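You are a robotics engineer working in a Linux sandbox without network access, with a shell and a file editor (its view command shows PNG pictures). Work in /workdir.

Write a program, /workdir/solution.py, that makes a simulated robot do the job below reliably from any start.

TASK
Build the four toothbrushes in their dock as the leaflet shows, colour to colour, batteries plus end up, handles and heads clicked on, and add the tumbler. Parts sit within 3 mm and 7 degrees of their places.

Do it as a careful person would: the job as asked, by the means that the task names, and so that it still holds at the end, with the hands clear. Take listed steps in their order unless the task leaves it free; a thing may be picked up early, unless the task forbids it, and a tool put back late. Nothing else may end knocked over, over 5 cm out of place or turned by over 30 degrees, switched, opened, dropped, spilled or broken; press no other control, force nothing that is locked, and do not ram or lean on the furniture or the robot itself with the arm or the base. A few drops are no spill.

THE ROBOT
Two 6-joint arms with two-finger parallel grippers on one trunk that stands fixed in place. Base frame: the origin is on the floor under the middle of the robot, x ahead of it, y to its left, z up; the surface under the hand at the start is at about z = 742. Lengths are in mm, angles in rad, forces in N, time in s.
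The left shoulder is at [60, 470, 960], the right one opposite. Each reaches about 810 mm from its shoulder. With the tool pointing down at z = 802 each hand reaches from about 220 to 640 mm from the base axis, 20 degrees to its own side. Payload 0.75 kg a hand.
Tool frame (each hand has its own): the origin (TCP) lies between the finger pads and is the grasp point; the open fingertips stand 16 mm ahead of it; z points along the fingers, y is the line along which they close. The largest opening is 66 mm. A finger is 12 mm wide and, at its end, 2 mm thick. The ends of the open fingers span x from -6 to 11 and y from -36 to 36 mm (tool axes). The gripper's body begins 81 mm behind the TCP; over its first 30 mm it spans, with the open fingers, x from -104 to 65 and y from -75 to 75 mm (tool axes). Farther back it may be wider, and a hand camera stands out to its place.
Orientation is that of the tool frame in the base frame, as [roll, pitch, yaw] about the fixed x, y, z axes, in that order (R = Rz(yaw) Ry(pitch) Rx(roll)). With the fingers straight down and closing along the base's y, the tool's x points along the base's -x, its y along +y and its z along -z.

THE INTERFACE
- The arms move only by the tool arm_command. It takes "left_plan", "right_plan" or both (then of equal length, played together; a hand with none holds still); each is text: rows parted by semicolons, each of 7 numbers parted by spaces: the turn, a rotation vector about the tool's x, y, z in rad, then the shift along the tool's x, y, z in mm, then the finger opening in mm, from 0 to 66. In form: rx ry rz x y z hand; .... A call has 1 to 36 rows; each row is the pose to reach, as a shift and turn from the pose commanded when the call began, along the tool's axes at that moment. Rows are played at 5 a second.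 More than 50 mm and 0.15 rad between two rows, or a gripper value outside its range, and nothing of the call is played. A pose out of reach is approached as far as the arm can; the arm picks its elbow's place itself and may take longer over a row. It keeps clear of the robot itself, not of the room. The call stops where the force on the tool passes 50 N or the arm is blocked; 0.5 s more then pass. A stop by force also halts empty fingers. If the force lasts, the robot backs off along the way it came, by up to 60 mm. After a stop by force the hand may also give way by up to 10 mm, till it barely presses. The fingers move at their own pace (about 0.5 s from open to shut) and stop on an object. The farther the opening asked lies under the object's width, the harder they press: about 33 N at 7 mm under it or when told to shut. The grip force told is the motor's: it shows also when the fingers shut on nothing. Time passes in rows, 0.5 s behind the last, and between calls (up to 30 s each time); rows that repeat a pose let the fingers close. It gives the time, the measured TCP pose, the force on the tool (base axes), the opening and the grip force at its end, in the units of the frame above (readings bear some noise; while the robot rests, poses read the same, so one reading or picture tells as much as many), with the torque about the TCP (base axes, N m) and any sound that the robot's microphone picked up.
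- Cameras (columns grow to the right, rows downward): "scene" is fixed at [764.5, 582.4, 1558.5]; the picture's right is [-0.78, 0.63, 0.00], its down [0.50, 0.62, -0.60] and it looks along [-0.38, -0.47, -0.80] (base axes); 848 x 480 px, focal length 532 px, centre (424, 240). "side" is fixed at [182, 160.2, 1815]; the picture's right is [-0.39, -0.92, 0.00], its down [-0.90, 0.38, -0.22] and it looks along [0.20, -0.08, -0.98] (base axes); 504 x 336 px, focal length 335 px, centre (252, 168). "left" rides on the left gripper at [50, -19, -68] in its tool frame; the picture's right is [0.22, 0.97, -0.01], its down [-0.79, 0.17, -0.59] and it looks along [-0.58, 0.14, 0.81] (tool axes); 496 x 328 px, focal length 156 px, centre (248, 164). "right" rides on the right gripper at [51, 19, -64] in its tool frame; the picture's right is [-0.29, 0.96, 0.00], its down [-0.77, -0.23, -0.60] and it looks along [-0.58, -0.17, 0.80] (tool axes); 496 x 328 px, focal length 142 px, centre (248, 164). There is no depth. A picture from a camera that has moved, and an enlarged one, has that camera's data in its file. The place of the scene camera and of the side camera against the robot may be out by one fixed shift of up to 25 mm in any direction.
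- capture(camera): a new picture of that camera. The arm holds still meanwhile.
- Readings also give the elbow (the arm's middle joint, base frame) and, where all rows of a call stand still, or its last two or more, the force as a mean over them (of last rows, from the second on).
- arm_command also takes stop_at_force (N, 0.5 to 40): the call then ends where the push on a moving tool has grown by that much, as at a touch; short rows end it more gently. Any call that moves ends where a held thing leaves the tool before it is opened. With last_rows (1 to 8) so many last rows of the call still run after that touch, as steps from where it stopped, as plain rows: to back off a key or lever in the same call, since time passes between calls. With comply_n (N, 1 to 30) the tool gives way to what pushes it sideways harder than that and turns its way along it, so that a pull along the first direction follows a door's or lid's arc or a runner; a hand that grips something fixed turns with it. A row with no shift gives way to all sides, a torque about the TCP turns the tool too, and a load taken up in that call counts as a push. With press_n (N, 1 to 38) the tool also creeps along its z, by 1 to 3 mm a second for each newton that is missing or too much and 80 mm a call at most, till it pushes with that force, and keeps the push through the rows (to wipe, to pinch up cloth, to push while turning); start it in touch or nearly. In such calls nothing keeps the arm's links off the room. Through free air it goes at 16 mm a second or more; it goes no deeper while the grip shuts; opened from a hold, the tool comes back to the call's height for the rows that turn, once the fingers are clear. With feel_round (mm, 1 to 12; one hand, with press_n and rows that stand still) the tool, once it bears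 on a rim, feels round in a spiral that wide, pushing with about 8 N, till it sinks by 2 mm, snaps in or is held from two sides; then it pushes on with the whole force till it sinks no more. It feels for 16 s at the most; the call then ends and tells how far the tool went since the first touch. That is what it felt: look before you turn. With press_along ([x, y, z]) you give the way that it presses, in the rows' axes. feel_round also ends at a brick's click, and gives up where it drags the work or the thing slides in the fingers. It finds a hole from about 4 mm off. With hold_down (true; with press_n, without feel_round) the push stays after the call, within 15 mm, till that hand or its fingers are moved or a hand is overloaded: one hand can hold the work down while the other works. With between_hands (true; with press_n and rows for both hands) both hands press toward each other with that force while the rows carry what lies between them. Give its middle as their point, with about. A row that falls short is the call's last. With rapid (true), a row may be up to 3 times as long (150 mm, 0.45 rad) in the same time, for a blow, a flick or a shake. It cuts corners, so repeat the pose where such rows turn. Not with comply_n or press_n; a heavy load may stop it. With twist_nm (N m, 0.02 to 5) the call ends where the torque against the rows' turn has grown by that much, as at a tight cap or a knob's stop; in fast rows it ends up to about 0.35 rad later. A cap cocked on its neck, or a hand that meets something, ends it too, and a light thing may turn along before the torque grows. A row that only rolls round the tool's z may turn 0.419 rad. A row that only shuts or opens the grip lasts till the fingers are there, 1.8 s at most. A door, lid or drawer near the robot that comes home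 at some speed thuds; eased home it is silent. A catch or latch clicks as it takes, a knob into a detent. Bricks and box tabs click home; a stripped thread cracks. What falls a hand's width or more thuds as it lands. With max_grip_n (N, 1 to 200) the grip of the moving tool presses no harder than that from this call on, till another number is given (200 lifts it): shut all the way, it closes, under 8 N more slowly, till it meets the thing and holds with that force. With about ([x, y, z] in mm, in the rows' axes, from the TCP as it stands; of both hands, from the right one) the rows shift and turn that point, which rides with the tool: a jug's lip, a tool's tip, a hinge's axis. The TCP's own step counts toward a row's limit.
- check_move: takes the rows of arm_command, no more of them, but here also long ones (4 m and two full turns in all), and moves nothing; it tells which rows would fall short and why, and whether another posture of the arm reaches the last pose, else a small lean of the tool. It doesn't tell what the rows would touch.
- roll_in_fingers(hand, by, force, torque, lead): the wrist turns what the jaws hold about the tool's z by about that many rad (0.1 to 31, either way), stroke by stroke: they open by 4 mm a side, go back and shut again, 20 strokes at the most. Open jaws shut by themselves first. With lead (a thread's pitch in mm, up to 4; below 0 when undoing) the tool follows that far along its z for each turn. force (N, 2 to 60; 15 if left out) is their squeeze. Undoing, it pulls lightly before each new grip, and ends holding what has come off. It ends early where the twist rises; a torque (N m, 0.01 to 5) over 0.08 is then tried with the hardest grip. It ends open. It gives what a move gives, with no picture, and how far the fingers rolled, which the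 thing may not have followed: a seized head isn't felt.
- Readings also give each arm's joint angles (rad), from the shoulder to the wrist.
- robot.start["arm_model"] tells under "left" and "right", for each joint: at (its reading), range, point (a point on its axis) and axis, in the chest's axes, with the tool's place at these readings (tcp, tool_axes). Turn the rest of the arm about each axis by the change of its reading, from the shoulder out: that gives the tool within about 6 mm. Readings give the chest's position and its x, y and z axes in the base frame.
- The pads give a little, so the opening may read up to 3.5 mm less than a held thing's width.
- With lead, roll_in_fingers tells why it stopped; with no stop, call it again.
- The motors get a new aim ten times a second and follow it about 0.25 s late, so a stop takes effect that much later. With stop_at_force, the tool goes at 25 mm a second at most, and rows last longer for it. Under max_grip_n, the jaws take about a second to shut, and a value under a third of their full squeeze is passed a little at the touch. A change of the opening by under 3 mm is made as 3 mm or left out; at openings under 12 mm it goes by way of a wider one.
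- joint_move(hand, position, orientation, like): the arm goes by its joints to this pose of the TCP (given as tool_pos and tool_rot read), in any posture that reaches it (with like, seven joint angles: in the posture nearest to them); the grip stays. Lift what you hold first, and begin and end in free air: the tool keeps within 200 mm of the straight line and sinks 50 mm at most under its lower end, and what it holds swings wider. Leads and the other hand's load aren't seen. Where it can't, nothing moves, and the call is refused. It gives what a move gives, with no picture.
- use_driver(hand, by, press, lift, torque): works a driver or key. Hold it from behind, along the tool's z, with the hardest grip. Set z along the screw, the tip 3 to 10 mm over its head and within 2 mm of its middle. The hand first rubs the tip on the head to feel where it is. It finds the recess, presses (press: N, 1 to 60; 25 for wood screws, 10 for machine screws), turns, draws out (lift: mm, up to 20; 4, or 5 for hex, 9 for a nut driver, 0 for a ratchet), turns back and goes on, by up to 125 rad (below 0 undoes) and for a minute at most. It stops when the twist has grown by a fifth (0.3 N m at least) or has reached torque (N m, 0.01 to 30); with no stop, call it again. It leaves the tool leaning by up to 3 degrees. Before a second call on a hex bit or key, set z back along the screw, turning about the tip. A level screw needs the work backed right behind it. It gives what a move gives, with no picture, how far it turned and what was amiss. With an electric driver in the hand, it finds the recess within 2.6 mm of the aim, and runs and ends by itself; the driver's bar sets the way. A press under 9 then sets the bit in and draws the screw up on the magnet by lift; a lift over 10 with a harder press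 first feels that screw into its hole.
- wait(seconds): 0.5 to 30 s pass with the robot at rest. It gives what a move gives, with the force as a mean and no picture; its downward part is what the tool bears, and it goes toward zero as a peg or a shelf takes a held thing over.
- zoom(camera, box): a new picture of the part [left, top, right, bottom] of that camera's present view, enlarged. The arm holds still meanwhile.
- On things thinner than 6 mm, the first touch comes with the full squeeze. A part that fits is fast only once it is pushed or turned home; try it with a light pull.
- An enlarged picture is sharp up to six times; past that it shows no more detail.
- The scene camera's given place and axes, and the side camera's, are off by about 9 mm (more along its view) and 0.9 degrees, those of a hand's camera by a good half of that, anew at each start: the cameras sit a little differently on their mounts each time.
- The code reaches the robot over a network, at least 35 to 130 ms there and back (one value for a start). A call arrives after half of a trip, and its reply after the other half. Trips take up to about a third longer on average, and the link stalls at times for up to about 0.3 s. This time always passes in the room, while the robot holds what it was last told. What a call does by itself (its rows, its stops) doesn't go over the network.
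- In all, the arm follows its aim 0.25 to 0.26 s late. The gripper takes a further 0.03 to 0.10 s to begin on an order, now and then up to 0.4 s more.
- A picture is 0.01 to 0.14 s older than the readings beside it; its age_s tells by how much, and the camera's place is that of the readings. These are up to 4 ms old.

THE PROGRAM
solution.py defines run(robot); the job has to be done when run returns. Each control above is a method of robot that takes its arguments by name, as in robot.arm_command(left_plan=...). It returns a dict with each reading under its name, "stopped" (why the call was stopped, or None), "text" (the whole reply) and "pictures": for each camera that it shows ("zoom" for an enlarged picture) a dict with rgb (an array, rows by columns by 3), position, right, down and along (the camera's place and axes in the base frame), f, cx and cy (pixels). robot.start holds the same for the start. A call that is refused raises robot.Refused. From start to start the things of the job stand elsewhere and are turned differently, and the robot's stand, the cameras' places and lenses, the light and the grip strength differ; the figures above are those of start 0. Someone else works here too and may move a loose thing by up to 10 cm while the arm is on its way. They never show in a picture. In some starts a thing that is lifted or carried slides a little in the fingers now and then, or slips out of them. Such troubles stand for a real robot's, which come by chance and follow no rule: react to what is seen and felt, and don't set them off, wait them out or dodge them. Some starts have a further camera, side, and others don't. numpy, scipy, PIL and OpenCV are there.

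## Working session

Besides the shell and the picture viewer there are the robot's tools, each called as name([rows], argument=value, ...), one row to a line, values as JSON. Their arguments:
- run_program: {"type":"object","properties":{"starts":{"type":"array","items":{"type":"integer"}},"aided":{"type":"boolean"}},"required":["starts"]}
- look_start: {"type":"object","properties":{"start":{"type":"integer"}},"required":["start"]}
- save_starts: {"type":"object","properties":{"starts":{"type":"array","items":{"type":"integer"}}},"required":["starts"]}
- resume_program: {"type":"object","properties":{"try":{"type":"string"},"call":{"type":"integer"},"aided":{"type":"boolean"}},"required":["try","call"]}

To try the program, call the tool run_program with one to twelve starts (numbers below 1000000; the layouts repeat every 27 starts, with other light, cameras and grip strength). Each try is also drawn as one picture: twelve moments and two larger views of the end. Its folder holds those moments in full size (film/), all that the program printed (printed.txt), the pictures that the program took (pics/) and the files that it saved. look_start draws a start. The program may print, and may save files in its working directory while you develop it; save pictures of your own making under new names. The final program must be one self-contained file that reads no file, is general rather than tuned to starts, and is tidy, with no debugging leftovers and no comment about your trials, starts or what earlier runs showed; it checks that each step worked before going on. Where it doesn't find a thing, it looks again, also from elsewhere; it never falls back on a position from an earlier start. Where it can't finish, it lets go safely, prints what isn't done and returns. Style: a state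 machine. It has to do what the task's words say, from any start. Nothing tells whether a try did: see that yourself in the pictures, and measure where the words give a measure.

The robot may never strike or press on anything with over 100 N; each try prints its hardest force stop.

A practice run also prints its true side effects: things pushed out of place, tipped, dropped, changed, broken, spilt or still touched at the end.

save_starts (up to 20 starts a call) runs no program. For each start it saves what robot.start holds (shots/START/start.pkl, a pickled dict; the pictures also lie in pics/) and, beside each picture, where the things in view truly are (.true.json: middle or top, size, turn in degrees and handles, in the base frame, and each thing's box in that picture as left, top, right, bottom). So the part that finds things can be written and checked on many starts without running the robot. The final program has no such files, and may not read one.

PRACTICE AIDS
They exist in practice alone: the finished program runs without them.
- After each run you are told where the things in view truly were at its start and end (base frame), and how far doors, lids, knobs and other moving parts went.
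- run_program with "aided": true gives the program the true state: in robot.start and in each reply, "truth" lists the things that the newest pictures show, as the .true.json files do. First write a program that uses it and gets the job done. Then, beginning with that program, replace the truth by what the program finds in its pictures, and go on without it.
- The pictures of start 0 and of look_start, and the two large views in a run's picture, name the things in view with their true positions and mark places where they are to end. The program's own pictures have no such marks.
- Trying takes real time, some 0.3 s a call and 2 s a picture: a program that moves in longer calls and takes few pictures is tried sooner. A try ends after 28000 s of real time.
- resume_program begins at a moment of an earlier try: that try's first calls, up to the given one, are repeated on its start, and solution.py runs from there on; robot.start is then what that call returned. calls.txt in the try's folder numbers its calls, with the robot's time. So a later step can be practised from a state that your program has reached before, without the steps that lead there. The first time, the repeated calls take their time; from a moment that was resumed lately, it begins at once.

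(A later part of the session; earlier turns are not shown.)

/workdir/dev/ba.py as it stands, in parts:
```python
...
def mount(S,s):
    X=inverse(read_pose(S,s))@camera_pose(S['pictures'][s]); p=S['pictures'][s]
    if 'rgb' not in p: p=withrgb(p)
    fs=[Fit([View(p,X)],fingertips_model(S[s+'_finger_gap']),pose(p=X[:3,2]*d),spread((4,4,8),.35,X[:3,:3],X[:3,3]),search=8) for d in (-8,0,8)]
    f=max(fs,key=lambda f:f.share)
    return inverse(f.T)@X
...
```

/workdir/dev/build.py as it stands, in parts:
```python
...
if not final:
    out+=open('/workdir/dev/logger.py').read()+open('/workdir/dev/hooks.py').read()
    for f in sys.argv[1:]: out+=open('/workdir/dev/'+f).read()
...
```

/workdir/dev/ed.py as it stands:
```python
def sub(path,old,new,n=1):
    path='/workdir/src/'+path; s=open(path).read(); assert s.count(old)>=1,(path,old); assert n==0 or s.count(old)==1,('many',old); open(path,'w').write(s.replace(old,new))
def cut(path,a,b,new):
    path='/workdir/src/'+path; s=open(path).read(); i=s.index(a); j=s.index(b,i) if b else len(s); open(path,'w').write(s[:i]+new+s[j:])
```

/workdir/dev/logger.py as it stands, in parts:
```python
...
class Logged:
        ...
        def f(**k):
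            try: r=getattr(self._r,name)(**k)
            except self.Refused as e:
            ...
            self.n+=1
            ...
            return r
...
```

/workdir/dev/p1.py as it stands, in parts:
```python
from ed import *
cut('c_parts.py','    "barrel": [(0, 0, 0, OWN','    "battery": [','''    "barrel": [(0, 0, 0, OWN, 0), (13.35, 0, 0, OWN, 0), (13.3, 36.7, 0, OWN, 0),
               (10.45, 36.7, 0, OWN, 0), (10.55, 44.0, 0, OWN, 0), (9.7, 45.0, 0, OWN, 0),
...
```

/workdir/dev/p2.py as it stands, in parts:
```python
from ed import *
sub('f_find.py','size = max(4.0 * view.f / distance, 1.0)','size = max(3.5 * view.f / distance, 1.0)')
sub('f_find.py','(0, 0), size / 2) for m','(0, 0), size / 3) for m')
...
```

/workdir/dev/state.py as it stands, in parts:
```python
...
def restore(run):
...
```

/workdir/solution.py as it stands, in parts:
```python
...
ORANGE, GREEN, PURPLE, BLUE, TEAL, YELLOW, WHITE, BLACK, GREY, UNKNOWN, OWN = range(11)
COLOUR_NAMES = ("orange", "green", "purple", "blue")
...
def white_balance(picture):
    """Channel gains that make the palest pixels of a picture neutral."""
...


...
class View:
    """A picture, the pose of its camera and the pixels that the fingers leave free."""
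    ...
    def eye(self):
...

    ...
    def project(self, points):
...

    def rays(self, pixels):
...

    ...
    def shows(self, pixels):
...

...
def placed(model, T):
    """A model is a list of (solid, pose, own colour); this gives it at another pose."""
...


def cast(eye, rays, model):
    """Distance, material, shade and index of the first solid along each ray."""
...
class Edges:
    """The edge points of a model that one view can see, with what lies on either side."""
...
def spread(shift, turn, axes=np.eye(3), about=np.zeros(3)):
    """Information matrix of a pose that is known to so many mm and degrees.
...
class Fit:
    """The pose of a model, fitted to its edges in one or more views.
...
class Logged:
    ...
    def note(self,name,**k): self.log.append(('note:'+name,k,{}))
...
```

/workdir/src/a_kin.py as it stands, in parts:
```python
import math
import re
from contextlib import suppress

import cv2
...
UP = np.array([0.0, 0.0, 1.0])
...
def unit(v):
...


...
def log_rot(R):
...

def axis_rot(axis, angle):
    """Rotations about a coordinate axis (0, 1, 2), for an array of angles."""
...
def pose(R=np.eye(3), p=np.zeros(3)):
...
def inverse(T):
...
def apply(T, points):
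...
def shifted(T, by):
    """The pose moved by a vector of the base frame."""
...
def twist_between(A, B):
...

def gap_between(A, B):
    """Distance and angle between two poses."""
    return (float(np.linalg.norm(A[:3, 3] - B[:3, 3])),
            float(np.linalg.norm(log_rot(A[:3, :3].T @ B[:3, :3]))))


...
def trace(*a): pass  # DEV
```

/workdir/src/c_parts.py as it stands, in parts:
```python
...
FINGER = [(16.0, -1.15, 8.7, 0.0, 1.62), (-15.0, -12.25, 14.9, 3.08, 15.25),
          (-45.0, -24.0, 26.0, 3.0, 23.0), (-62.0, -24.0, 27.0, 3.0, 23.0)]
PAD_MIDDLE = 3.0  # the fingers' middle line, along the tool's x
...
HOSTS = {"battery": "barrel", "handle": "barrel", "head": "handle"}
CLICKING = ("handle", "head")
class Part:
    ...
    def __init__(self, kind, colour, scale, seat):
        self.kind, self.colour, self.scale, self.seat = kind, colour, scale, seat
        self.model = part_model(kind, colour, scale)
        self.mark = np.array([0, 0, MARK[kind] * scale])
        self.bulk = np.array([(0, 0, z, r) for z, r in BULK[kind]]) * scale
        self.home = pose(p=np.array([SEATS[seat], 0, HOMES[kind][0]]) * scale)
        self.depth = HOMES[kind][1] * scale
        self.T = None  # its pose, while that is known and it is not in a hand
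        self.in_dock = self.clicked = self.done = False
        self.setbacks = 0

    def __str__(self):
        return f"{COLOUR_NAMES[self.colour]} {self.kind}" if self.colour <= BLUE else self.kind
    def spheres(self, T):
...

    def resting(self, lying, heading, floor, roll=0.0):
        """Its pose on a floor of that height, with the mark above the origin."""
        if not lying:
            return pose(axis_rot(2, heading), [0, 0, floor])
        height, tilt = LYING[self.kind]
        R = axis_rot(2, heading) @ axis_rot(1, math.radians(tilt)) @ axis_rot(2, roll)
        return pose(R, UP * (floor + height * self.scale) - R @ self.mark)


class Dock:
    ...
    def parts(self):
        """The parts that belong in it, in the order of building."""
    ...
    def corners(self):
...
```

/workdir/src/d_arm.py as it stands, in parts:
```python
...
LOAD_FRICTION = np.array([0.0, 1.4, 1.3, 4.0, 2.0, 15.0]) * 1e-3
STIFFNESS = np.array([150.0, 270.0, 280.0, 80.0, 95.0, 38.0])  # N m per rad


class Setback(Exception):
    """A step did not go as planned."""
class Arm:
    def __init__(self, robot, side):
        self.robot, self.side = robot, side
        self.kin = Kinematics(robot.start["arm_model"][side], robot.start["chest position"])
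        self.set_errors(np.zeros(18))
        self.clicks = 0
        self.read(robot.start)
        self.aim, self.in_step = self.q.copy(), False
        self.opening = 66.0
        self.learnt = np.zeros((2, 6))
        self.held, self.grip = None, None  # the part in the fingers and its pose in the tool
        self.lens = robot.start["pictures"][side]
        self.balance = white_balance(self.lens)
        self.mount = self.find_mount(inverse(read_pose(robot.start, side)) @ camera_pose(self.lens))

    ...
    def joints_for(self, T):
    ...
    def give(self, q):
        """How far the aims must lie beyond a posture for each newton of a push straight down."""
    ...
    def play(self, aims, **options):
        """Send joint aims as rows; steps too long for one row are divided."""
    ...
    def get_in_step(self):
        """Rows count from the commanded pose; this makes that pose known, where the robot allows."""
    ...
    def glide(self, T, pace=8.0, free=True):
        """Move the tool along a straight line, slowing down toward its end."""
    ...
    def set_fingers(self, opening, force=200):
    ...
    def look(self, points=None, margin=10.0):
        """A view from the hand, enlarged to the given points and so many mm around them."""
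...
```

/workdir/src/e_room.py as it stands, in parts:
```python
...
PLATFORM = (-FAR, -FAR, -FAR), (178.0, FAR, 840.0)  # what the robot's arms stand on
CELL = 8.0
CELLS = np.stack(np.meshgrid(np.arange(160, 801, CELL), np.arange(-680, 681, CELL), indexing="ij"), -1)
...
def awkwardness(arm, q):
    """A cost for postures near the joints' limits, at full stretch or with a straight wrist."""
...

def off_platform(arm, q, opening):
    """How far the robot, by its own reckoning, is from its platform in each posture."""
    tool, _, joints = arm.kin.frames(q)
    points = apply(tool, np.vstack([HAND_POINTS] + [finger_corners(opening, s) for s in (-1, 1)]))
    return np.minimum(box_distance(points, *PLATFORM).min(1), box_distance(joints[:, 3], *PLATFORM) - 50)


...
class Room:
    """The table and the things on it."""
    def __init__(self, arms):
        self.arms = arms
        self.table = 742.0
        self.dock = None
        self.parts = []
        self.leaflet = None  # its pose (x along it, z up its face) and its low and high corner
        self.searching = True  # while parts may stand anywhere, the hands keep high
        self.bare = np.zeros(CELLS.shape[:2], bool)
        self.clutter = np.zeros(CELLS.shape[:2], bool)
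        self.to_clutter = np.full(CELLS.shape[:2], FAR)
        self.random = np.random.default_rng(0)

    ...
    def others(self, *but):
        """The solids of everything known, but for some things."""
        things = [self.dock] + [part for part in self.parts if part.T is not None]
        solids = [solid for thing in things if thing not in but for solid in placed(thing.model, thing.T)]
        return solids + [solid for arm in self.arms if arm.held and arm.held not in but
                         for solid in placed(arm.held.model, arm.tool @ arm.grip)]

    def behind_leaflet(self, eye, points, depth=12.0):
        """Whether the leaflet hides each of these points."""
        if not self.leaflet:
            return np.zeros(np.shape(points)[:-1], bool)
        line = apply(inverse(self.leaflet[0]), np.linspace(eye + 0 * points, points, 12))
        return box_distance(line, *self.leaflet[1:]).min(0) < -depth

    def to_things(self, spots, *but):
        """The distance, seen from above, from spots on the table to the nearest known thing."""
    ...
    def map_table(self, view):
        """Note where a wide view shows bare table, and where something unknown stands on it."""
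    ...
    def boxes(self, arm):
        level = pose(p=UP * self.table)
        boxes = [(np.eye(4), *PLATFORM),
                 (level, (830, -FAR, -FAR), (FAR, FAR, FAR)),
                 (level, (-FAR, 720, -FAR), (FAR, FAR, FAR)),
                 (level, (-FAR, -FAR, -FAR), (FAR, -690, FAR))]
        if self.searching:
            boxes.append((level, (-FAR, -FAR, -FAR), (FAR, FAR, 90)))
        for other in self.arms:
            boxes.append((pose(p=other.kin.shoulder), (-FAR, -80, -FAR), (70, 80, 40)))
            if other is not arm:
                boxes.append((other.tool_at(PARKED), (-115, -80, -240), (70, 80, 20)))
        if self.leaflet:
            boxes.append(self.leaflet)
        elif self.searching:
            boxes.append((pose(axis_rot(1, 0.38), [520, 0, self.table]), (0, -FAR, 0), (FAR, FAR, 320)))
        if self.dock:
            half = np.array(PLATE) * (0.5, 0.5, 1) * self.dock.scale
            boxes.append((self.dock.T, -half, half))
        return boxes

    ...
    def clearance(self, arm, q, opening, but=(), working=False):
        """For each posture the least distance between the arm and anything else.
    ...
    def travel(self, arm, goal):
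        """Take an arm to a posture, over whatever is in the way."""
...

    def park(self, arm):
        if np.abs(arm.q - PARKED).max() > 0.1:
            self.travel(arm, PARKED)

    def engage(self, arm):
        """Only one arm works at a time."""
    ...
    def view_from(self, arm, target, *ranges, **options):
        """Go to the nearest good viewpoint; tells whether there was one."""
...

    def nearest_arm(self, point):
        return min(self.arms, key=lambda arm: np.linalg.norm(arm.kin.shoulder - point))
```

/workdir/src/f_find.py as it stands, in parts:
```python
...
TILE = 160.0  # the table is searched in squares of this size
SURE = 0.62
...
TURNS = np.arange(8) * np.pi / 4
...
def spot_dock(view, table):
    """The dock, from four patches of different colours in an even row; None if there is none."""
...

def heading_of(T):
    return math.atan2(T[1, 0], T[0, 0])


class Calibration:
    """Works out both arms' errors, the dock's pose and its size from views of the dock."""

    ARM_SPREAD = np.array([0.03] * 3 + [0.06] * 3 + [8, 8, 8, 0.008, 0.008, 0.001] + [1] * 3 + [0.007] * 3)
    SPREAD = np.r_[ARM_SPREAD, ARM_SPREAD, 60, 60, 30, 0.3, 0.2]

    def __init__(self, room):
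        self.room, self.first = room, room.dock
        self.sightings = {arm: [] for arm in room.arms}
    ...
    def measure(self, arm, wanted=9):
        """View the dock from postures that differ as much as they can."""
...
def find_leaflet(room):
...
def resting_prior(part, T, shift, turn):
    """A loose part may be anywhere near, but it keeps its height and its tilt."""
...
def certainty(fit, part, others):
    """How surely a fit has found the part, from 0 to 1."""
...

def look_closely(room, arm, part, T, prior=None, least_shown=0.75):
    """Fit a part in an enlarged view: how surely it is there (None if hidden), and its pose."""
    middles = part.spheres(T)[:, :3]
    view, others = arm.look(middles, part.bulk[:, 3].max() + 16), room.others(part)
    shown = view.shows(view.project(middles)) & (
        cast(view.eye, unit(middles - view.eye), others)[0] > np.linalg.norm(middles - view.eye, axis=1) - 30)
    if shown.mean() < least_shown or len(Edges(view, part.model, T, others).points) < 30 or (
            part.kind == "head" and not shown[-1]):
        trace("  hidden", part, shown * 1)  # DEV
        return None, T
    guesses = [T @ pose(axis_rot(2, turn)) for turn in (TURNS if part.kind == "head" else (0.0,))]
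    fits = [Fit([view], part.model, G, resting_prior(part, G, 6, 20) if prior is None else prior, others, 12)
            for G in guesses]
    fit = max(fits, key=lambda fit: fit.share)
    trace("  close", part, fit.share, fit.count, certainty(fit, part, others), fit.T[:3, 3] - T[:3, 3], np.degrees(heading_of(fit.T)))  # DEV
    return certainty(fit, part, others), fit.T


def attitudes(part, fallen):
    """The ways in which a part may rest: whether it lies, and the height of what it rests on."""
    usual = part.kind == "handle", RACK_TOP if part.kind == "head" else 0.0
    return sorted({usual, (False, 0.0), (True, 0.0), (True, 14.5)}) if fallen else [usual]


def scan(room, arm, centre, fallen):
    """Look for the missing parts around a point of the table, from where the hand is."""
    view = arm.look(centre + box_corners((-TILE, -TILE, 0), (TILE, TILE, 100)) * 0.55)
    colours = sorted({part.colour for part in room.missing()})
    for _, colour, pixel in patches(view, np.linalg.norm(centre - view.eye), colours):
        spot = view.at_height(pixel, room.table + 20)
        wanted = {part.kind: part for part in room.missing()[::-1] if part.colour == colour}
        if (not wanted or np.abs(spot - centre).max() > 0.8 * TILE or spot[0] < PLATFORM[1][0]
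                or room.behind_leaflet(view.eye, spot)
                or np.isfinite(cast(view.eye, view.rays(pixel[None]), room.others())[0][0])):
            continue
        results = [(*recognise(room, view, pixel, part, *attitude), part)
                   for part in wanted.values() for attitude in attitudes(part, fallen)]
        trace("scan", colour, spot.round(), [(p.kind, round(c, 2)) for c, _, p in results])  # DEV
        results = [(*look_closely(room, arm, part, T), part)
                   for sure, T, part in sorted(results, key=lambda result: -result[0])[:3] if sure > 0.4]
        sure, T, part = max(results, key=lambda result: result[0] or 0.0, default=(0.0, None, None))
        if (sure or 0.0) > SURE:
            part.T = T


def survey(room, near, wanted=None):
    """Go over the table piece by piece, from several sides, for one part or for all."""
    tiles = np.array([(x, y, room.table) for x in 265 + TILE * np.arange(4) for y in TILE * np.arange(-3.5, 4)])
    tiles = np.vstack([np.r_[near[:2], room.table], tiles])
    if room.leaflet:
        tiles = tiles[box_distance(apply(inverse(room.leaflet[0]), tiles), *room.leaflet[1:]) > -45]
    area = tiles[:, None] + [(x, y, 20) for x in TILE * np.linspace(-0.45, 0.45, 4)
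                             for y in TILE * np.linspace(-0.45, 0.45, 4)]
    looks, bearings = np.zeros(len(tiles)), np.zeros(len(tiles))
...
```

```bash
cd /workdir && cat > src/g_plan.py <<'E'
from f_find import *  # DEV


# ----------------------------------------------------------------------------
# Choosing a hand, a grip and, where no grip suits both ends, a stop on the way
# ----------------------------------------------------------------------------

# A family of grips: the height on the part down to which the fingertips go, how far they reach
# past its axis, its width there, how much wider the fingers open, a cost, the angles between
# the fingers and its axis, and the range of |sin| of the angle between its y and the tool's.
Family = namedtuple("Family", "lowest past width play cost tilts sines", defaults=[(0.0, 1.0)])
STEEP = (0, 12, 24, 36, 48, 56, 64, -15, -30, -48, -58)
SQUARE = (45, 60, 75, 90, 108, 125, -50, -70, -90, -112, -135)
FLAT = (45, 52, 60, 68, 76)
GRIPS = {
    "barrel": [Family(22.5, 9.0, 26.7, 13, 0.0, STEEP), Family(20.0, 5.0, 26.7, 8, 2.0, STEEP + SQUARE)],
    "battery": [Family(38.5, 7.0, 14.4, 13, 0.0, STEEP), Family(34.0, 4.5, 14.4, 9, 2.0, STEEP + SQUARE)],
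    "handle": [Family(36.0, 8.0, 26.5, 13, 0.0, (0, 15, 30, -20) + FLAT + SQUARE[3:]),
               Family(36.0, 4.5, 26.5, 7, 1.5, FLAT + SQUARE[3:]),
               Family(16.0, 6.0, 27.0, 9, 2.0, SQUARE), Family(56.0, 6.0, 25.0, 9, 2.0, SQUARE),
               Family(84.0, 5.0, 6.1, 9, 4.0, (75, 90, 108, -70, -90, -112))],
    "head": [Family(58.5, 8.0, 15.4, 13, 0.0, STEEP, (0.0, 0.14)),
             Family(8.0, 5.0, 14.0, 16, 6.0, STEEP + SQUARE[2:], (0.7, 1.0)),
             Family(36.0, 5.0, 8.0, 22, 4.0, (60, 68, 76, 90, -60, -90))],
    "tumbler": [Family(56.0, 12.0, 53.5, 13, 0.0, STEEP), Family(40.0, 8.0, 51.0, 13, 2.0, STEEP + SQUARE)],
}
SPINS = np.arange(24) * np.pi / 12
STOP_COST = 4.0

Grip = namedtuple("Grip", "pose width opening rise")  # the pose is the part's, in the tool's frame
Leg = namedtuple("Leg", "arm grip stop")  # one carry; without a stop it ends in the dock


def grips_of(part, family):
    tilt = np.radians(family.tilts)
    height = family.lowest * part.scale + family.past * np.abs(np.cos(tilt)) + 5 * np.abs(np.sin(tilt))
    R = axis_rot(1, np.pi + tilt)
    poses = pose(R, (PAD_MIDDLE, 0, FINGER[0][0] - family.past) - height[:, None] * R[:, :, 2])
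    width = family.width * part.scale
    rise = max(part.depth + 28, part.bulk[-1, 2:].sum() - family.lowest * part.scale + 20)
    return [Grip(T, width, min(width + family.play, 66.0), rise) for T in poses]


def raised(T, by):
    """A tool pose moved up, but not along the line on which the fingers close."""
    return shifted(T, by * unit(UP - T[..., :3, 1] * T[..., 2:3, 1]))


def reach_costs(room, arm, part, T, grips, spins):
    """What it costs to come down on a part at T, for each grip and each spin about its axis."""
    tools = T @ pose(axis_rot(2, spins)) @ inverse(np.array([grip.pose for grip in grips]))[:, None]
    tools, (_, _, opening, rise) = tools.reshape(-1, 4, 4), grips[0]
    costs = np.full(len(tools), np.inf)
    usable = np.flatnonzero((np.abs(tools[:, 2, 1]) < 0.8) & (tools[:, 2, 2] < -0.2))
    q = np.array([arm.joints_for(raised(tools[usable], share * rise)) for share in (0, 0.25, 0.55, 1)])
    cost = awkwardness(arm, q).max(0) + 4 * np.abs(tools[usable, 2, 1])
    fine = np.isfinite(cost) & (np.abs(q[-1] - q[0]).max(1) < 0.8)
    usable, q, cost = usable[fine], q[:, fine], cost[fine]
    if len(usable):
        but = [part]
        if np.linalg.norm(T[:3, 3] - (room.dock.T @ part.home)[:3, 3]) < 12:
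            but += [room.dock] + [other for other in room.parts if other.in_dock and other.seat == part.seat]
            if part.kind in CLICKING:
                cost += 3 * (off_platform(arm, q[0] + HARDEST_PUSH * arm.give(q[0]), opening) < 0)
        free = room.clearance(arm, q.reshape(-1, 6), opening, but, working=True).reshape(4, -1).min(0)
        costs[usable] = cost + np.where(free > 1, 14 / (np.clip(free, 1, 25) + 1), np.inf)
    return costs.reshape(len(grips), -1)


def spins_at(T):
    """Spins to try; for a lying part, one of them has the fingers close level."""
    return SPINS + (math.atan2(T[2, 1], T[2, 0]) if T[2, 2] < 0.9 else 0.0)


def grip_costs(room, part, T, spins):
    """The cost of holding a part at T, by arm, grip and spin."""
    tables = []
    for family in GRIPS[part.kind]:
        grips, sines = grips_of(part, family), np.abs(np.sin(spins))
        own = family.cost + 0.4 * (np.radians(family.tilts) - (0.9 if part.kind == "handle" else 0.3)) ** 2
        own = np.where((sines >= family.sines[0]) & (sines <= family.sines[1]), own[:, None] / 2, np.inf)
        tables.append([reach_costs(room, arm, part, T, grips, spins) + own for arm in room.arms])
    return np.concatenate(tables, axis=1)


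def stops_for(room, part, lying):
    """Poses on bare table in which the part could be set down, to be taken anew."""
    free = CELL * ndimage.distance_transform_edt(ndimage.binary_closing(room.bare, np.ones((3, 3))))
    within = (CELLS[..., 0] > 270) & (CELLS[..., 0] < 600) & (np.abs(CELLS[..., 1]) < 450)
    spots = np.c_[CELLS[within], np.full(within.sum(), room.table)]
    free = np.minimum(free[within] + 5, room.to_things(spots, part))
    headings = SPINS[::3] if lying or part.kind == "head" else (0.0,)
    stops = []
    while free.max() > (60 if lying else 25 + part.bulk[:, 3].max()) and len(stops) < 8 + 6 * len(headings):
        spot = spots[np.argmax(np.minimum(free, 75) - np.abs(spots[:, 1]) / 25)]
        free[np.linalg.norm(spots - spot, axis=1) < 90] = 0
        stops += [shifted(part.resting(lying, heading, 0.0), spot) for heading in headings]
    return stops


def any_spin(part, costs):
    """All parts but the heads are round and may end with any spin."""
    return costs if part.kind == "head" else np.broadcast_to(costs.min(-1, keepdims=True), costs.shape)


def plan_leg(room, part):
    """The first carry on the cheapest way of a part to its place; grips that failed cost more."""
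    grips = [grip for family in GRIPS[part.kind] for grip in grips_of(part, family)]
    spins = spins_at(part.T)
    taking = grip_costs(room, part, part.T, spins)
    turns = (part.T @ pose(axis_rot(2, spins)) @ inverse(np.array([grip.pose for grip in grips]))[:, None])[..., :3, :3]
    for failed in part.failed_turns:
        taking += 3 * np.exp(2 * ((turns * failed).sum((-2, -1)) - 3))
    seating = any_spin(part, grip_costs(room, part, room.dock.T @ part.home, spins))
    stops, onward = [], seating[None]
    if (taking + seating).min() > 2 * STOP_COST and not part.in_dock:
        stops = stops_for(room, part, False)
        if part.T[2, 2] < 0.9 and part.kind != "head":
            stops += stops_for(room, part, True)
    if stops:
        at_stops = np.array([grip_costs(room, part, T, SPINS if part.kind != "head" else spins) for T in stops])
        for _ in range(3):
            from_stops = (at_stops + onward.min(0)).min((1, 2, 3), keepdims=True)
            onward = np.concatenate([seating[None], any_spin(part, at_stops) + from_stops + STOP_COST])
    total = taking + onward
    if not np.isfinite(total.min()):
        raise Setback(f"no hand can bring the {part} to its place")
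    end, side, k, spin = np.unravel_index(total.argmin(), total.shape)
    trace("plan", part, "end", end and ("up" if stops[end - 1][2, 2] > 0.9 else "lying"), "side", side, "grip", [(i, t) for i, f in enumerate(GRIPS[part.kind]) for t in f.tilts][k], "lateral", turns[k, spin, 2, 1], "cost", total.min(), taking[side, k, spin], "direct", (taking + seating).min())  # DEV
    grip = grips[k]._replace(pose=grips[k].pose @ pose(axis_rot(2, -spins[spin])))
    return Leg(room.arms[side], grip, ([None] + stops)[end])
E
cd dev; cat > p3.py <<'E'
from ed import *
sub('a_kin.py','import re\n','import re\nfrom collections import namedtuple\n')
sub('d_arm.py','''# N m per rad
''','''# N m per rad
HARDEST_PUSH = 36.0  # N
''')
sub('c_parts.py','''        self.setbacks = 0
''','''        self.setbacks = 0
        self.failed_turns = []  # how the tool was turned in grips that did not work
''')
E
python p3.py; cat > an23.py <<'E'
from state import *
import time
def tr_(*a):
    if a[-4]>5: print('   ',' '.join('%.1f'%x if isinstance(x,float) else str(x) for x in a[1:] if x not in ('end','side','grip')))
g_plan.trace=tr_
for d in sorted(glob.glob('../runs/%s*'%sys.argv[1])):
    run=os.path.basename(d); log,room=restore(run); s=room.dock.scale; t=time.time(); print(run)
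    if run=='012_start1': room.parts[3].T=pose(p=[463,140,room.table])
    for part in room.parts:
            try:
                for _ in range(4):
                    if part.T is None: break
                    leg=plan_leg(room,part); room.bare|=np.linalg.norm(CELLS-apply(part.T,part.mark)[:2],axis=2)<(50 if part.kind=='handle' else 24); part.T=leg.stop
            except Setback as e: print('   !!!',e)
            part.T=room.dock.T@part.home; part.in_dock=True
    print('   %.1f s'%(time.time()-t))
E
python an23.py 012
```

```text
012_start0
    blue handle 0 1 (1, 76) lateral 0.3 cost 5.7 4.1 direct 5.7
    green handle lying 1 (0, 90) lateral 0.0 cost 9.1 1.9 direct 13.6
   15.9 s
012_start1
    purple handle 0 1 (0, 76) lateral -0.0 cost 5.3 2.6 direct 5.3
    green handle lying 1 (0, 90) lateral -0.0 cost 8.3 1.5 direct inf
   16.4 s
012_start12
    purple handle lying 1 (4, 90) lateral 0.5 cost 17.2 9.0 direct inf
   18.3 s
012_start13
    blue handle lying 1 (0, 108) lateral 0.0 cost 8.6 1.8 direct inf
    green handle 0 1 (1, 76) lateral -0.3 cost 6.3 3.1 direct 6.3
   !!! no hand can bring the orange handle to its place
    green head up 1 (0, 0) lateral 0.0 cost 6.4 0.7 direct inf
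    orange head up 1 (0, 12) lateral 0.0 cost 6.3 0.6 direct inf
    tumbler up 0 (0, 24) lateral -0.0 cost 6.5 0.6 direct inf
   52.2 s
012_start2
    green handle lying 1 (1, 125) lateral -0.0 cost 13.4 2.6 direct inf
    orange handle lying 1 (1, 76) lateral -0.0 cost 11.0 1.9 direct inf
    purple head 0 1 (0, 64) lateral 0.0 cost 6.0 2.7 direct 6.0
    orange head up 1 (0, 12) lateral -0.0 cost 6.5 0.6 direct 15.4
   39.2 s
012_start3
    green handle lying 1 (0, 108) lateral -0.0 cost 9.3 1.6 direct inf
    orange handle up 1 (0, 60) lateral 0.0 cost 8.3 1.7 direct 10.7
    purple head up 1 (0, -15) lateral -0.0 cost 7.1 0.7 direct inf
    green head up 1 (0, 36) lateral -0.0 cost 7.0 0.8 direct 8.9
    orange head up 1 (0, -30) lateral -0.0 cost 7.1 0.7 direct 8.9
   55.5 s
012_start4
    blue handle 0 1 (2, 75) lateral -0.0 cost 6.2 2.7 direct 6.2
   7.5 s
012_start5
    blue handle 0 1 (1, 76) lateral -0.3 cost 5.4 3.6 direct 5.4
    green handle 0 1 (0, 52) lateral -0.0 cost 5.6 1.6 direct 5.6
    orange handle lying 1 (0, 125) lateral -0.0 cost 12.1 2.1 direct inf
   18.1 s
012_start6
   7.7 s
012_start7
   7.4 s
012_start8
    purple handle 0 1 (3, -70) lateral 0.0 cost 8.4 4.1 direct 8.4
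    green handle 0 1 (0, 52) lateral -0.0 cost 7.0 2.1 direct 7.0
   17.6 s
012_start9
    purple handle 0 0 (0, -70) lateral -0.0 cost 6.2 3.4 direct 6.2
   8.1 s
```

```bash
cd /workdir && cat > src/h_skill.py <<'E'
from g_plan import *  # DEV


# ----------------------------------------------------------------------------
# Handling: taking, carrying, setting down, putting in and pushing home
# ----------------------------------------------------------------------------

# Where a part is tried, in mm from where its place was seen.
TRIES = [(0.0, 0.0, 0.0)] * 2 + [(1.7 * math.cos(k * np.pi / 3), 1.7 * math.sin(k * np.pi / 3), 0.0)
                                 for k in (0, 3, 1, 4, 2, 5)]


def settle(arm, goal, point, tolerance):
    """Glide to a pose, and again, until a point of the tool is close enough to where it belongs."""
    for attempt in range(5):
        arm.glide(goal, free=attempt == 0)
        miss = apply(arm.tool, point) - apply(goal, point)
        if np.linalg.norm(miss * (1, 1, 0.4)) < tolerance:
            break
    trace("  settle", attempt, miss)  # DEV


def fit_in_hand(room, arm):
    """See how the held part sits in the fingers."""
    part, tool = arm.held, arm.tool
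    if arm.gap < EMPTY:
        raise Setback(f"the {part} has slipped out")
    view, others = arm.look(part.spheres(tool @ arm.grip)[:, :3], part.bulk[:, 3].max() + 12), room.others(part)
    pads = pose(p=(PAD_MIDDLE, 0, 8))

    def fit(slide, swing):
        grip = shifted(pads @ pose(axis_rot(1, swing)) @ inverse(pads) @ arm.grip, -slide * tool[2, :3] * (1, 0, 1))
        prior = spread((3, 1, 3), (2, 5, 2), grip[:3, :3].T, apply(inverse(grip), pads[:3, 3]))
        return Fit([view], part.model, tool @ grip, prior, others, 5)

    best = fit(0.0, 0.0)
    if best.share < 0.7:
        best = max([fit(slide, swing) for slide in (0, 4, 9, -4) for swing in (0, -0.15, 0.15, -0.35, 0.35)],
                   key=lambda fit: fit.share * (fit.count > 20))
    trace("  inhand", best.share, best.count, twist_between(tool @ arm.grip, best.T) * [1, 1, 1, 57, 57, 57], "gap", arm.gap)  # DEV
    if best.share < 0.45:
        raise Setback(f"the {part} does not sit in the fingers as it should")
    arm.grip = inverse(tool) @ best.T


def grasp(room, part, leg):
    """Come over a part, make sure that it is still there, and shut the fingers on it."""
    arm, grip = leg.arm, leg.grip
    room.engage(arm)
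    arm.set_fingers(grip.opening)
    room.travel(arm, arm.joints_for(raised(part.T @ inverse(grip.pose), grip.rise)))
    sure, T = look_closely(room, arm, part, part.T, known=True)
    if sure is not None:
        moved, part.T = np.linalg.norm(apply(T, part.mark) - apply(part.T, part.mark)), T
        if sure < 0.45 or moved > 10:
            raise Setback(f"the {part} is no longer where it was")
    goal = part.T @ inverse(grip.pose)
    part.failed_turns.append(goal[:3, :3])
    arm.glide(raised(goal, grip.rise - 12))
    settle(arm, goal, (PAD_MIDDLE, 0, 8), 1.2)
    arm.set_fingers(0, 15 if part.kind == "tumbler" else 200)
    trace("  shut", arm.gap, grip.width)  # DEV
    if not max(grip.width - 5, EMPTY) < arm.gap < grip.width + 2.5:
        raise Setback(f"the fingers did not close on the {part}")
    part.failed_turns.pop()
    arm.held, arm.grip, part.T = part, grip.pose, None


def carry(room, leg, goal):
    """Bring the held part over a pose; returns that pose with the spin that suits the arm best."""
    arm, part = leg.arm, leg.arm.held
    spins = np.zeros(1) if part.kind == "head" else np.r_[spins_at(goal), spins_at(goal) + np.pi / 24]
    costs = reach_costs(room, arm, part, goal, [leg.grip._replace(pose=arm.grip), leg.grip], spins)
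    shift, turn = gap_between(arm.grip, leg.grip.pose)
    costs = np.minimum(costs[0], costs[1] + (10 if shift < 5 and turn < 0.07 else np.inf))
    trace("  carry", costs.min())  # DEV
    if not np.isfinite(costs.min()):
        raise Setback(f"the {part} cannot be brought there as it is held")
    goal = goal @ pose(axis_rot(2, spins[costs.argmin()]))
    room.travel(arm, arm.joints_for(raised(goal @ inverse(arm.grip), leg.grip.rise)))
    return goal


def let_go(room, leg):
    arm, part = leg.arm, leg.arm.held
    part.T, arm.held = arm.tool @ arm.grip, None
    arm.set_fingers(leg.grip.opening)
    arm.glide(raised(arm.tool, leg.grip.rise), 10)


def set_down(room, leg):
    """Lower the held part until the table bears it, and let go."""
    arm = leg.arm
    goal = carry(room, leg, leg.stop)
    arm.glide(shifted(goal @ inverse(arm.grip), 20 * UP))
    fit_in_hand(room, arm)
    arm.glide(shifted(goal @ inverse(arm.grip), 6 * UP))
    for depth in (2.5, 4.5, 6.5):
        arm.glide(shifted(goal @ inverse(arm.grip), -depth * UP), 3, free=False)
        trace("  lower", depth, height_over(arm, goal), arm.force)  # DEV
        if height_over(arm, goal) > 1.0 - depth:
            break
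    let_go(room, leg)


def height_over(arm, goal):
    return (arm.tool @ arm.grip)[2, 3] - goal[2, 3]


def see_place(room, arm, part):
    """Where the held part belongs, as this hand sees the dock and the part that takes it."""
    home = room.dock.T @ part.home
    view = arm.look(apply(home, [(0, 0, part.depth), (0, 0, 20 - part.home[2, 3])]), 45)
    model, others = room.assembly()
    fit = Fit([view], model, room.dock.T, spread((2, 2, 1), 0.4, about=part.home[:3, 3]), others, 6)
    place = apply(fit.T, part.home[:3, 3])
    trace("  dock", fit.share, fit.count, place - home[:3, 3])  # DEV
    if fit.edges and fit.share < 0.5:
        raise Setback("the dock does not look as it did")
    for host in room.parts:
        if host.seat == part.seat and host.kind == HOSTS.get(part.kind):
            mouth = apply(inverse(host.home) @ part.home, (0, 0, part.depth))
            fit = Fit([view], host.model, fit.T @ inverse(room.dock.T) @ host.T,
                      spread((1, 1, 0.3), 0.6), room.others(host), 3)
            trace("  host", fit.share, fit.count, apply(fit.T, mouth)[:2] - place[:2])  # DEV
            if fit.share > 0.5:
                place[:2] = apply(fit.T, mouth)[:2]
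    return place


def put_in(room, leg):
    """Line the held part up with its place, feel it in and lower it as far as it goes."""
    arm, part = leg.arm, leg.arm.held
    goal = carry(room, leg, room.dock.T @ part.home)

    def above(height, offset=0.0):
        return shifted(goal @ inverse(arm.grip), offset + height * UP)

    fit_in_hand(room, arm)
    for attempt, offset in enumerate(TRIES):
        if attempt < 3:
            arm.glide(above(part.depth + (19 if part.kind == "handle" and not attempt else 11)))
            fit_in_hand(room, arm)
            goal[:3, 3] = see_place(room, arm, part)
        settle(arm, above(part.depth + 3.5, offset), arm.grip[:3, 3], 0.9)
        arm.glide(above(part.depth - 6, offset), 3, free=False)
        trace("  enter", attempt, (arm.tool @ arm.grip)[:3, 3] - goal[:3, 3] - part.depth * UP, arm.force)  # DEV
        if height_over(arm, goal) < part.depth - 3.3:
            part.in_dock = True
            arm.glide(above(-1.5, offset), 6, free=False)
            trace("  down", (arm.tool @ arm.grip)[:3, 3] - goal[:3, 3], arm.force)  # DEV
            return goal
    raise Setback(f"the {part} does not go in")


def push_home(arm, goal):
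    """Push the held part straight down, harder step by step, until it clicks or is home."""
    part, light_touch, give = arm.held, arm.aim, arm.give(arm.q)
    clicking = part.kind in CLICKING
    with suppress(Setback):
        for force in np.arange(4, HARDEST_PUSH + 1 if clicking else 17, 4):
            if arm.clicks or arm.force[2] > HARDEST_PUSH + 2 or height_over(arm, goal) < (-5 if clicking else 1.5):
                break
            arm.play(np.linspace(arm.aim, light_touch + force * give, 4)[1:])
            trace("  push", force, (arm.tool @ arm.grip)[:3, 3] - goal[:3, 3], arm.force, arm.clicks)  # DEV
        if arm.aim is not light_touch:
            arm.play(np.linspace(arm.aim, light_touch, 7)[1:])
    arm.get_in_step()
    part.clicked |= arm.clicks > 0
E
cat > src/i_job.py <<'E'
from h_skill import *  # DEV


# ----------------------------------------------------------------------------
# The job, as a state machine: each state does one step and returns the next
# ----------------------------------------------------------------------------

MOST_SETBACKS = 7  # with one part, or while getting ready


class Job:
    def __init__(self, robot):
        self.robot = robot
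        self.room = Room([Arm(robot, side) for side in ("left", "right")])
        self.part = None  # the part being worked on
        self.leg = None  # the carry under way
        self.last_seen = np.array([300.0, 500.0, 0.0])  # where a search begins
        self.failed = None  # the state that had the last setback
        self.early_setbacks = 0
        self.tries_in_hand = 0
        self.reviews = 0

    def run(self):
        state = self.find_dock
        while state:
            trace("STATE", state.__name__, self.part)  # DEV
            try:
                state = state()
            except Setback as setback:
                print(f"Setback: {setback}")
                trace("SETBACK", setback)  # DEV
                self.failed, state = state, self.recover

    def find_dock(self):
        room = self.room
        for camera in ("left", "right", "scene", "side"):
            picture = self.robot.start["pictures"].get(camera)
            if picture and not room.dock:
                room.dock = spot_dock(View(picture, balance=white_balance(picture)), room.table)
        for y in (-60, 60, -250, 250):
            target = np.array([400, y, room.table])
            if not room.dock and room.view_from(room.nearest_arm(target), target, (300, 380), (55, 85)):
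                room.dock = spot_dock(room.nearest_arm(target).look(), room.table)
        if not room.dock:
            raise Setback("the dock is not to be seen")
        return self.calibrate

    def calibrate(self):
        calibration = Calibration(self.room)
        if not all(calibration.measure(arm) for arm in self.room.arms):
            self.room.dock = None
            raise Setback("the dock could not be measured")
        self.room.parts = self.room.dock.parts()
        return self.look_around

    def look_around(self):
        find_leaflet(self.room)
        survey(self.room, self.last_seen)
        note_state(self)  # DEV
        return self.choose

    def choose(self):
        """The next part: step by step as in the leaflet, each on top of finished ones."""
        parts = self.room.parts
        ready = [part for k, part in enumerate(parts) if not part.done and part.setbacks < MOST_SETBACKS
                 and all(other.done for other in parts[:k] if other.seat == part.seat)]
        if not ready:
            return self.review
        self.part = min((part for part in ready if part.kind == ready[0].kind), key=lambda part: part.setbacks // 2)
        self.leg = None
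        return self.verify if self.part.in_dock else self.search if self.part.T is None else self.locate

    def search(self):
        survey(self.room, self.last_seen, self.part)
        if self.part.T is None:
            self.part.setbacks += MOST_SETBACKS // 2
            raise Setback(f"the {self.part} is not to be found")
        return self.locate

    def locate(self):
        """Look at the part and its neighbours from close by."""
        room, part = self.room, self.part
        self.last_seen = part.middle()
        arm = room.nearest_arm(self.last_seen)
        for _ in room.views_around(arm, self.last_seen, (140, 220), (36, 58), [part]):
            sure, T = look_closely(room, arm, part, part.T)
            if sure is not None:
                break
        else:
            raise Setback(f"the {part} cannot be seen from close by")
        if sure < SURE:
            part.T = None
            raise Setback(f"the {part} is no longer where it was")
        part.T = T
        check_neighbours(room, arm, part)
        return self.take

    def take(self):
        room, part = self.room, self.part
        self.leg = leg = plan_leg(room, part)
        grasp(room, part, leg)
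        self.tries_in_hand = leg.arm.clicks = 0
        leg.arm.glide(raised(leg.arm.tool, leg.grip.rise), 10, free=False)
        fit_in_hand(room, leg.arm)
        return self.seat if leg.stop is None else self.stop_over

    def stop_over(self):
        set_down(self.room, self.leg)
        self.part.setbacks += 0.5
        return self.locate if self.part.setbacks < MOST_SETBACKS and not self.tries_in_hand else self.choose

    def set_aside(self):
        """Put a part that could not be placed back on the table, and doubt what it goes on."""
        self.leg = plan_set_aside(self.room, self.leg)
        for host in self.room.parts:
            if host.seat == self.part.seat and host.kind == HOSTS.get(self.part.kind):
                host.done = False
        return self.stop_over

    def seat(self):
        if self.tries_in_hand:
            find_dock_again(self.room, self.leg.arm)
        push_home(self.leg.arm, put_in(self.room, self.leg))
        let_go(self.room, self.leg)
        return self.verify

    def adjust(self):
        """Take a part that is in its place but not home, turn it right and push it on."""
        room, part = self.room, self.part
        self.leg = leg = plan_leg(room, part)
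        home = room.dock.T @ part.home
        goal = pose((home if part.kind == "head" else part.T)[:3, :3], [*part.T[:2, 3], home[2, 3]])
        grasp(room, part, leg)
        leg.arm.clicks = 0
        leg.arm.glide(shifted(goal @ inverse(leg.arm.grip), -1.5 * UP), 3, free=False)
        push_home(leg.arm, goal)
        let_go(room, leg)
        return self.verify

    def verify(self):
        """See from up to three sides whether the part sits as it should."""
        room, part = self.room, self.part
        self.last_seen = part.middle()
        arm = self.leg.arm if self.leg else room.nearest_arm(self.last_seen)
        there = False
        for _ in room.views_around(arm, self.last_seen, (150, 240), (30, 52), [part, room.dock]):
            offset = offset_from_home(room, arm, part)
            there |= offset is not None
            if offset is not None and part.sits(offset):
                part.done = True
                return self.choose
        if not there:
            part.T, part.in_dock, part.clicked = None, False, False
            raise Setback(f"the {part} is not in its place")
        part.setbacks += 1
        return self.adjust if part.setbacks < MOST_SETBACKS else self.choose

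    def review(self):
        """With all in place, look once more at whatever is on top."""
        self.reviews += 1
        if self.reviews > 1:
            return self.finish
        for part in self.room.parts:
            if part.done and part.kind in ("head", "tumbler"):
                part.done, part.setbacks = False, min(part.setbacks, MOST_SETBACKS - 2)
        return self.choose

    def recover(self):
        """Get the hand clear, see what it still holds, and go on from there."""
        part, leg = self.part, self.leg
        if not part:
            self.early_setbacks += 1
            return (self.finish if self.early_setbacks >= MOST_SETBACKS
                    else self.failed if self.room.dock else self.find_dock)
        part.setbacks += 1
        arm = self.room.working
        if arm.held and (arm.gap < EMPTY or part.in_dock):
            T = arm.tool @ arm.grip
            self.last_seen, arm.held = T[:3, 3], None
            part.in_dock = np.linalg.norm((T - self.room.dock.T @ part.home)[:2, 3]) < 6
            part.T = self.room.dock.T @ part.home if part.in_dock else None
        with suppress(Setback):
            if leg and not arm.held:
                arm.set_fingers(leg.grip.opening)
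            self.room.back_off(arm)
        if not arm.held:
            return self.choose
        self.tries_in_hand += 1
        if self.tries_in_hand > MOST_SETBACKS:
            return self.finish
        return self.seat if leg.stop is None and self.tries_in_hand < 2 else self.set_aside

    def finish(self):
        """Leave the hands empty and clear, and tell what is not done."""
        for arm in self.room.arms:
            if arm.held:
                with suppress(Setback):
                    load = arm.held.spheres(arm.tool @ arm.grip)
                    arm.glide(shifted(arm.tool, (self.room.table - min(load[:, 2] - load[:, 3])) * UP), 5, False)
                with suppress(Setback):
                    let_go(self.room, self.leg)
            for _ in range(3):
                with suppress(Setback):
                    self.room.back_off(arm)
                    self.room.park(arm)
        undone = [str(part) for part in self.room.parts if not part.done] if self.room.parts else ["everything"]
        print("Not done: " + ", ".join(undone) if undone else "All four toothbrushes and the tumbler are in the dock.")


def run(robot):
    Job(robot).run()
E
cd dev; cat > p4.py <<'E'
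from ed import *
sub('g_plan.py','SQUARE = (45, 60, 75, 90, 108, 125, -50, -70, -90, -112, -135)','SQUARE = (45, 60, 75, 90, 105, 120, 132, 140, -40, -48, -60, -75, -90, -112)')
open('../src/g_plan.py','a').write('''

def plan_set_aside(room, leg):
    """The carry of a held part to the easiest stop."""
    arm, part = leg.arm, leg.arm.held
    stops = stops_for(room, part, False) + stops_for(room, part, True)
    costs = [reach_costs(room, arm, part, T, [leg.grip._replace(pose=arm.grip)],
                         SPINS[:1] if part.kind == "head" else SPINS).min() + room.random.random() for T in stops]
    if not np.isfinite(min(costs, default=np.inf)):
        raise Setback(f"there is no room to set the {part} down")
    return leg._replace(stop=stops[np.argmin(costs)])
''')
sub('d_arm.py','''HARDEST_PUSH = 36.0  # N
''','''HARDEST_PUSH = 36.0  # N
EMPTY = 2.5  # fingers that are shut closer than this hold nothing
''')
sub('c_parts.py','''    def resting(self''','''    def middle(self):
        return apply(self.T, self.bulk[:, :3].mean(0))

    def sits(self, offset):
        """Whether the part is home, given its pose as seen from its place."""
        shift, turn = offset[:3, 3], log_rot(offset[:3, :3])
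        heard = self.clicked or self.kind not in CLICKING
        return (np.hypot(*shift[:2]) < 3 and shift[2] < (2.2 if heard else 0.8 if self.setbacks > 1 else -np.inf)
                and np.linalg.norm(turn if self.kind == "head" else offset[:2, 2]) < math.radians(5))

    def resting(self''')
sub('e_room.py','''        self.table = 742.0
''','''        self.working = arms[0]
        self.table = 742.0
''')
sub('e_room.py','''    def behind_leaflet(''','''    def assembly(self, *but):
        """The dock with the parts in it as one model, and the solids of all else."""
        inside = [part for part in self.parts if part.in_dock and part.T is not None and part not in but]
        model = [solid for part in inside for solid in placed(part.model, inverse(self.dock.T) @ part.T)]
        return self.dock.model + model, self.others(self.dock, *inside)

    def move_dock(self, T):
        """The dock stands there now, with all that is in it."""
        T = pose(axis_rot(2, heading_of(T)), [*T[:2, 3], self.table])
        for part in self.parts:
            if part.in_dock and part.T is not None:
                part.T = T @ inverse(self.dock.T) @ part.T
        self.dock.T = T

    def behind_leaflet(''')
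cut('f_find.py','def heading_of','class Calibration','')
sub('a_kin.py','''def gap_between(''','''def heading_of(T):
    return math.atan2(T[1, 0], T[0, 0])


def gap_between(''')
cut('g_plan.py','def raised','def reach_costs','')
sub('e_room.py','''def off_platform(''','''def raised(T, by):
    """A tool pose moved up, but not along the line on which the fingers close."""
    return shifted(T, by * unit(UP - T[..., :3, 1] * T[..., 2:3, 1]))


def off_platform(''')
sub('e_room.py','''    def park(self, arm):
''','''    def back_off(self, arm):
        """Lift a hand until it is clear of everything."""
        for _ in range(4):
            if self.clearance(arm, arm.q[None], arm.gap)[0] < 15:
                arm.glide(raised(arm.tool, 25), free=False)

    def park(self, arm):
''')
sub('e_room.py','''        for other in self.arms:
            if other is not arm:
                self.park(other)
''','''        for other in self.arms:
            if other is not arm:
                self.park(other)
        self.working = arm
''')
sub('e_room.py','''    def nearest_arm(''','''    def views_around(self, arm, target, distance, elevation, but):
        """Go to up to three viewpoints on different sides of a point, one after the other."""
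        bearing = (-np.pi, np.pi)
        for _ in range(3):
            if (self.view_from(arm, target, distance, elevation, bearing, but)
                    or self.view_from(arm, target, (distance[0], 360), (25, 75), but=but)):
                yield
                sight = target - apply(arm.tool, arm.mount[:3, 3])
                bearing = math.atan2(sight[1], sight[0]) + np.array([0.8, 2 * np.pi - 0.8])

    def nearest_arm(''')
cut('f_find.py','def look_closely(','def attitudes','''def look_closely(room, arm, part, T, prior=None, known=False):
    """Fit a part in an enlarged view: how surely it is there (None if hidden), and its pose.

    Of a part whose pose is known well, a smaller piece will do.
    """
    middles = part.spheres(T)[:, :3]
    view, others = arm.look(middles, part.bulk[:, 3].max() + 16), room.others(part)
    shown = view.shows(view.project(middles)) & (
        cast(view.eye, unit(middles - view.eye), others)[0] > np.linalg.norm(middles - view.eye, axis=1) - 30)
    if (shown.mean() < (0.25 if known else 0.7) or (part.kind == "head" and not shown[-1])
            or len(Edges(view, part.model, T, others).points) < 30):
        trace("  hidden", part, shown * 1)  # DEV
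        return None, T
    guesses = [T @ pose(axis_rot(2, turn)) for turn in (TURNS if part.kind == "head" and not known else (0.0,))]
    fits = [Fit([view], part.model, G, resting_prior(part, G, 6, 20) if prior is None else prior, others, 12)
            for G in guesses]
    fit = max(fits, key=lambda fit: fit.share)
    trace("  close", part, fit.share, fit.count, certainty(fit, part, others), fit.T[:3, 3] - T[:3, 3], np.degrees(heading_of(fit.T)))  # DEV
    return certainty(fit, part, others), fit.T


def see_dock(room, arm, *but):
    """The dock's pose as seen from where the hand is; None if it is not near where it was."""
    model, others = room.assembly(*but)
    view = arm.look(np.vstack([room.dock.corners(), room.dock.corners() + 60 * UP]), 15)
    fit = Fit([view], model, room.dock.T, spread((6, 6, 1.5), (0.3, 0.3, 3)), others, 15)
    trace("  see dock", fit.share, fit.count, twist_between(room.dock.T, fit.T) * [1, 1, 1, 57, 57, 57])  # DEV
    if fit.share < 0.55 or fit.count < 40:
        return None
    room.move_dock(fit.T)
    return fit.T


def find_dock_again(room, arm):
    """Look for the dock, with what is in it, within a hand's width of where it was."""
    for _ in room.views_around(arm, room.dock.T[:3, 3], (260, 340), (45, 70), [room.dock]):
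        if see_dock(room, arm) is not None:
            return
        model, others = room.assembly()
        view = arm.look(room.dock.corners(), 110)
        guesses = [room.dock.T @ pose(axis_rot(2, turn), (x, y, 0))
                   for x in (-70, 0, 70) for y in (-70, 0, 70) for turn in (-0.4, -0.2, 0, 0.2, 0.4)]
        prior = spread((40, 40, 1.5), (0.3, 0.3, 10))
        fits = [Fit([view], model, T, prior, others, 45) for T in guesses]
        fit = Fit([view], model, max(fits, key=lambda fit: fit.count).T, prior, others, 15)
        if fit.share > 0.6 and fit.count > 80:
            room.move_dock(fit.T)
            return
    raise Setback("the dock is not to be found")


def offset_from_home(room, arm, part):
    """The pose of a part as seen from its place in the dock; None if it does not show there."""
    seen = see_dock(room, arm, part)
    if seen is None:
        return None
    guess = seen @ part.home @ pose(axis_rot(2, heading_of(inverse(room.dock.T) @ part.T)))
    sure, T = look_closely(room, arm, part, guess, spread((1.2, 1.2, 5), (1.5, 1.5, 20)), part.kind != "head")
    if (sure or 0.0) < 0.5:
        return None
    part.T = room.dock.T @ inverse(seen) @ T
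    trace("  offset", part, twist_between(seen @ part.home, T) * [1, 1, 1, 57, 57, 57], part.clicked, true_offset(room, part))  # DEV
    return inverse(seen @ part.home) @ T


''')
sub('f_find.py','''        if (not wanted or np.abs(spot - centre).max() > 0.8 * TILE or spot[0] < PLATFORM[1][0]
                or room.behind_leaflet(view.eye, spot)
                or np.isfinite(cast(view.eye, view.rays(pixel[None]), room.others())[0][0])):
            continue
''','''        if not wanted or np.abs(spot - centre).max() > 0.8 * TILE or explained(room, view, spot, colour):
            continue
''')
sub('f_find.py','''def scan(''','''def explained(room, view, spot, colour):
    """Whether a patch of colour lies off the table or belongs to a known thing."""
    if spot[0] < PLATFORM[1][0] or room.behind_leaflet(view.eye, spot):
        return True
    fan = spot + 7 * np.array([(0, 0), (1, 0), (-1, 0), (0, 1), (0, -1)]) @ view.T[:3, :2].T
    material = cast(view.eye, unit(fan - view.eye), room.others())[1]
    return (material == colour).any() or (colour == BLACK and material[0] not in (GREY, UNKNOWN))


def scan(''')
sub('f_find.py','''def survey(''','''def check_neighbours(room, arm, part):
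    """Bring what is known of the parts and the table around a part up to date."""
    for other in room.parts:
        if other is not part and other.T is not None and not other.in_dock:
            spot = other.middle()
            if np.linalg.norm(spot - part.middle()) < 110:
                sure, T = look_closely(room, arm, other, other.T)
                if sure is not None and sure < 0.35:
                    other.T = None
                    scan(room, arm, np.r_[spot[:2], room.table], True)
                elif sure is not None and sure > SURE:
                    other.T = T
    room.map_table(arm.look())


def survey(''')
open('hooks.py','a').write('''
def note_state(job):
    room=job.room; a=room.arms
    _R[0].note('state',x=np.concatenate([np.r_[m.offsets,twist_between(np.eye(4),m.base),twist_between(np.eye(4),m.tip)] for m in a]),dock=(room.dock.colours,room.dock.scale,room.dock.T),leaflet=room.leaflet,parts=[(p.kind,p.colour,p.T,p.seat) for p in room.parts],flags=[(p.in_dock,p.done,p.clicked) for p in room.parts],mounts=[m.mount for m in a],maps=(room.bare.copy(),room.clutter.copy(),room.to_clutter.astype('f2')),n=_R[0].n,arms=[(m.q,m.gap,m.held and room.parts.index(m.held),m.grip) for m in a],leg=job.leg and (a.index(job.leg.arm),tuple(job.leg.grip),job.leg.stop),part=job.part and room.parts.index(job.part))
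def true_offset(room,part):
    L=[t for n,k,x in _R[0].log[::-1][:5] for t in x.get('truth',[])]; D=[t for t in L if 'dock' in t['name']]
    P=[t for t in L if t['name'].endswith(part.kind) and (part.colour>3 or COLOUR_NAMES[part.colour] in t['name'])]
    if not D or not P: return ''
    T=pose(axis_rot(2,np.radians(D[0]['yaw'])),[*D[0]['centre'][:2],D[0]['foot_top_z'][0]])@part.home
    return min([np.r_[apply(inverse(T),[*t['centre'][:2],t['foot_top_z'][0]]),t['tilt'],t['yaw']-D[0]['yaw']].round(1) for t in P],key=lambda o:abs(o[:2]).sum())
def _noting(name):
    f=getattr(Job,name)
    def g(self):
        if self.room.parts: note_state(self)
        return f(self)
    g.__name__=name; setattr(Job,name,g)
for _n in ('take','seat','verify','recover','search','stop_over','adjust','locate','finish'): _noting(_n)
''')
E
python p4.py; cd ..; python dev/build.py; python -m pyflakes solution.py 2>&1 | head; cd dev; python an23.py 012_start13
```

```text
python3.13: No module named pyflakes
012_start13
    blue handle lying 1 (0, 105) lateral 0.0 cost 8.7 2.0 direct inf
    green handle 0 1 (1, 76) lateral -0.3 cost 6.3 3.1 direct 6.3
   !!! no hand can bring the orange handle to its place
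    green head up 1 (0, 0) lateral 0.0 cost 6.4 0.7 direct inf
    orange head up 1 (0, 12) lateral 0.0 cost 6.3 0.6 direct inf
    tumbler up 0 (0, 24) lateral -0.0 cost 6.5 0.6 direct inf
   59.8 s
```

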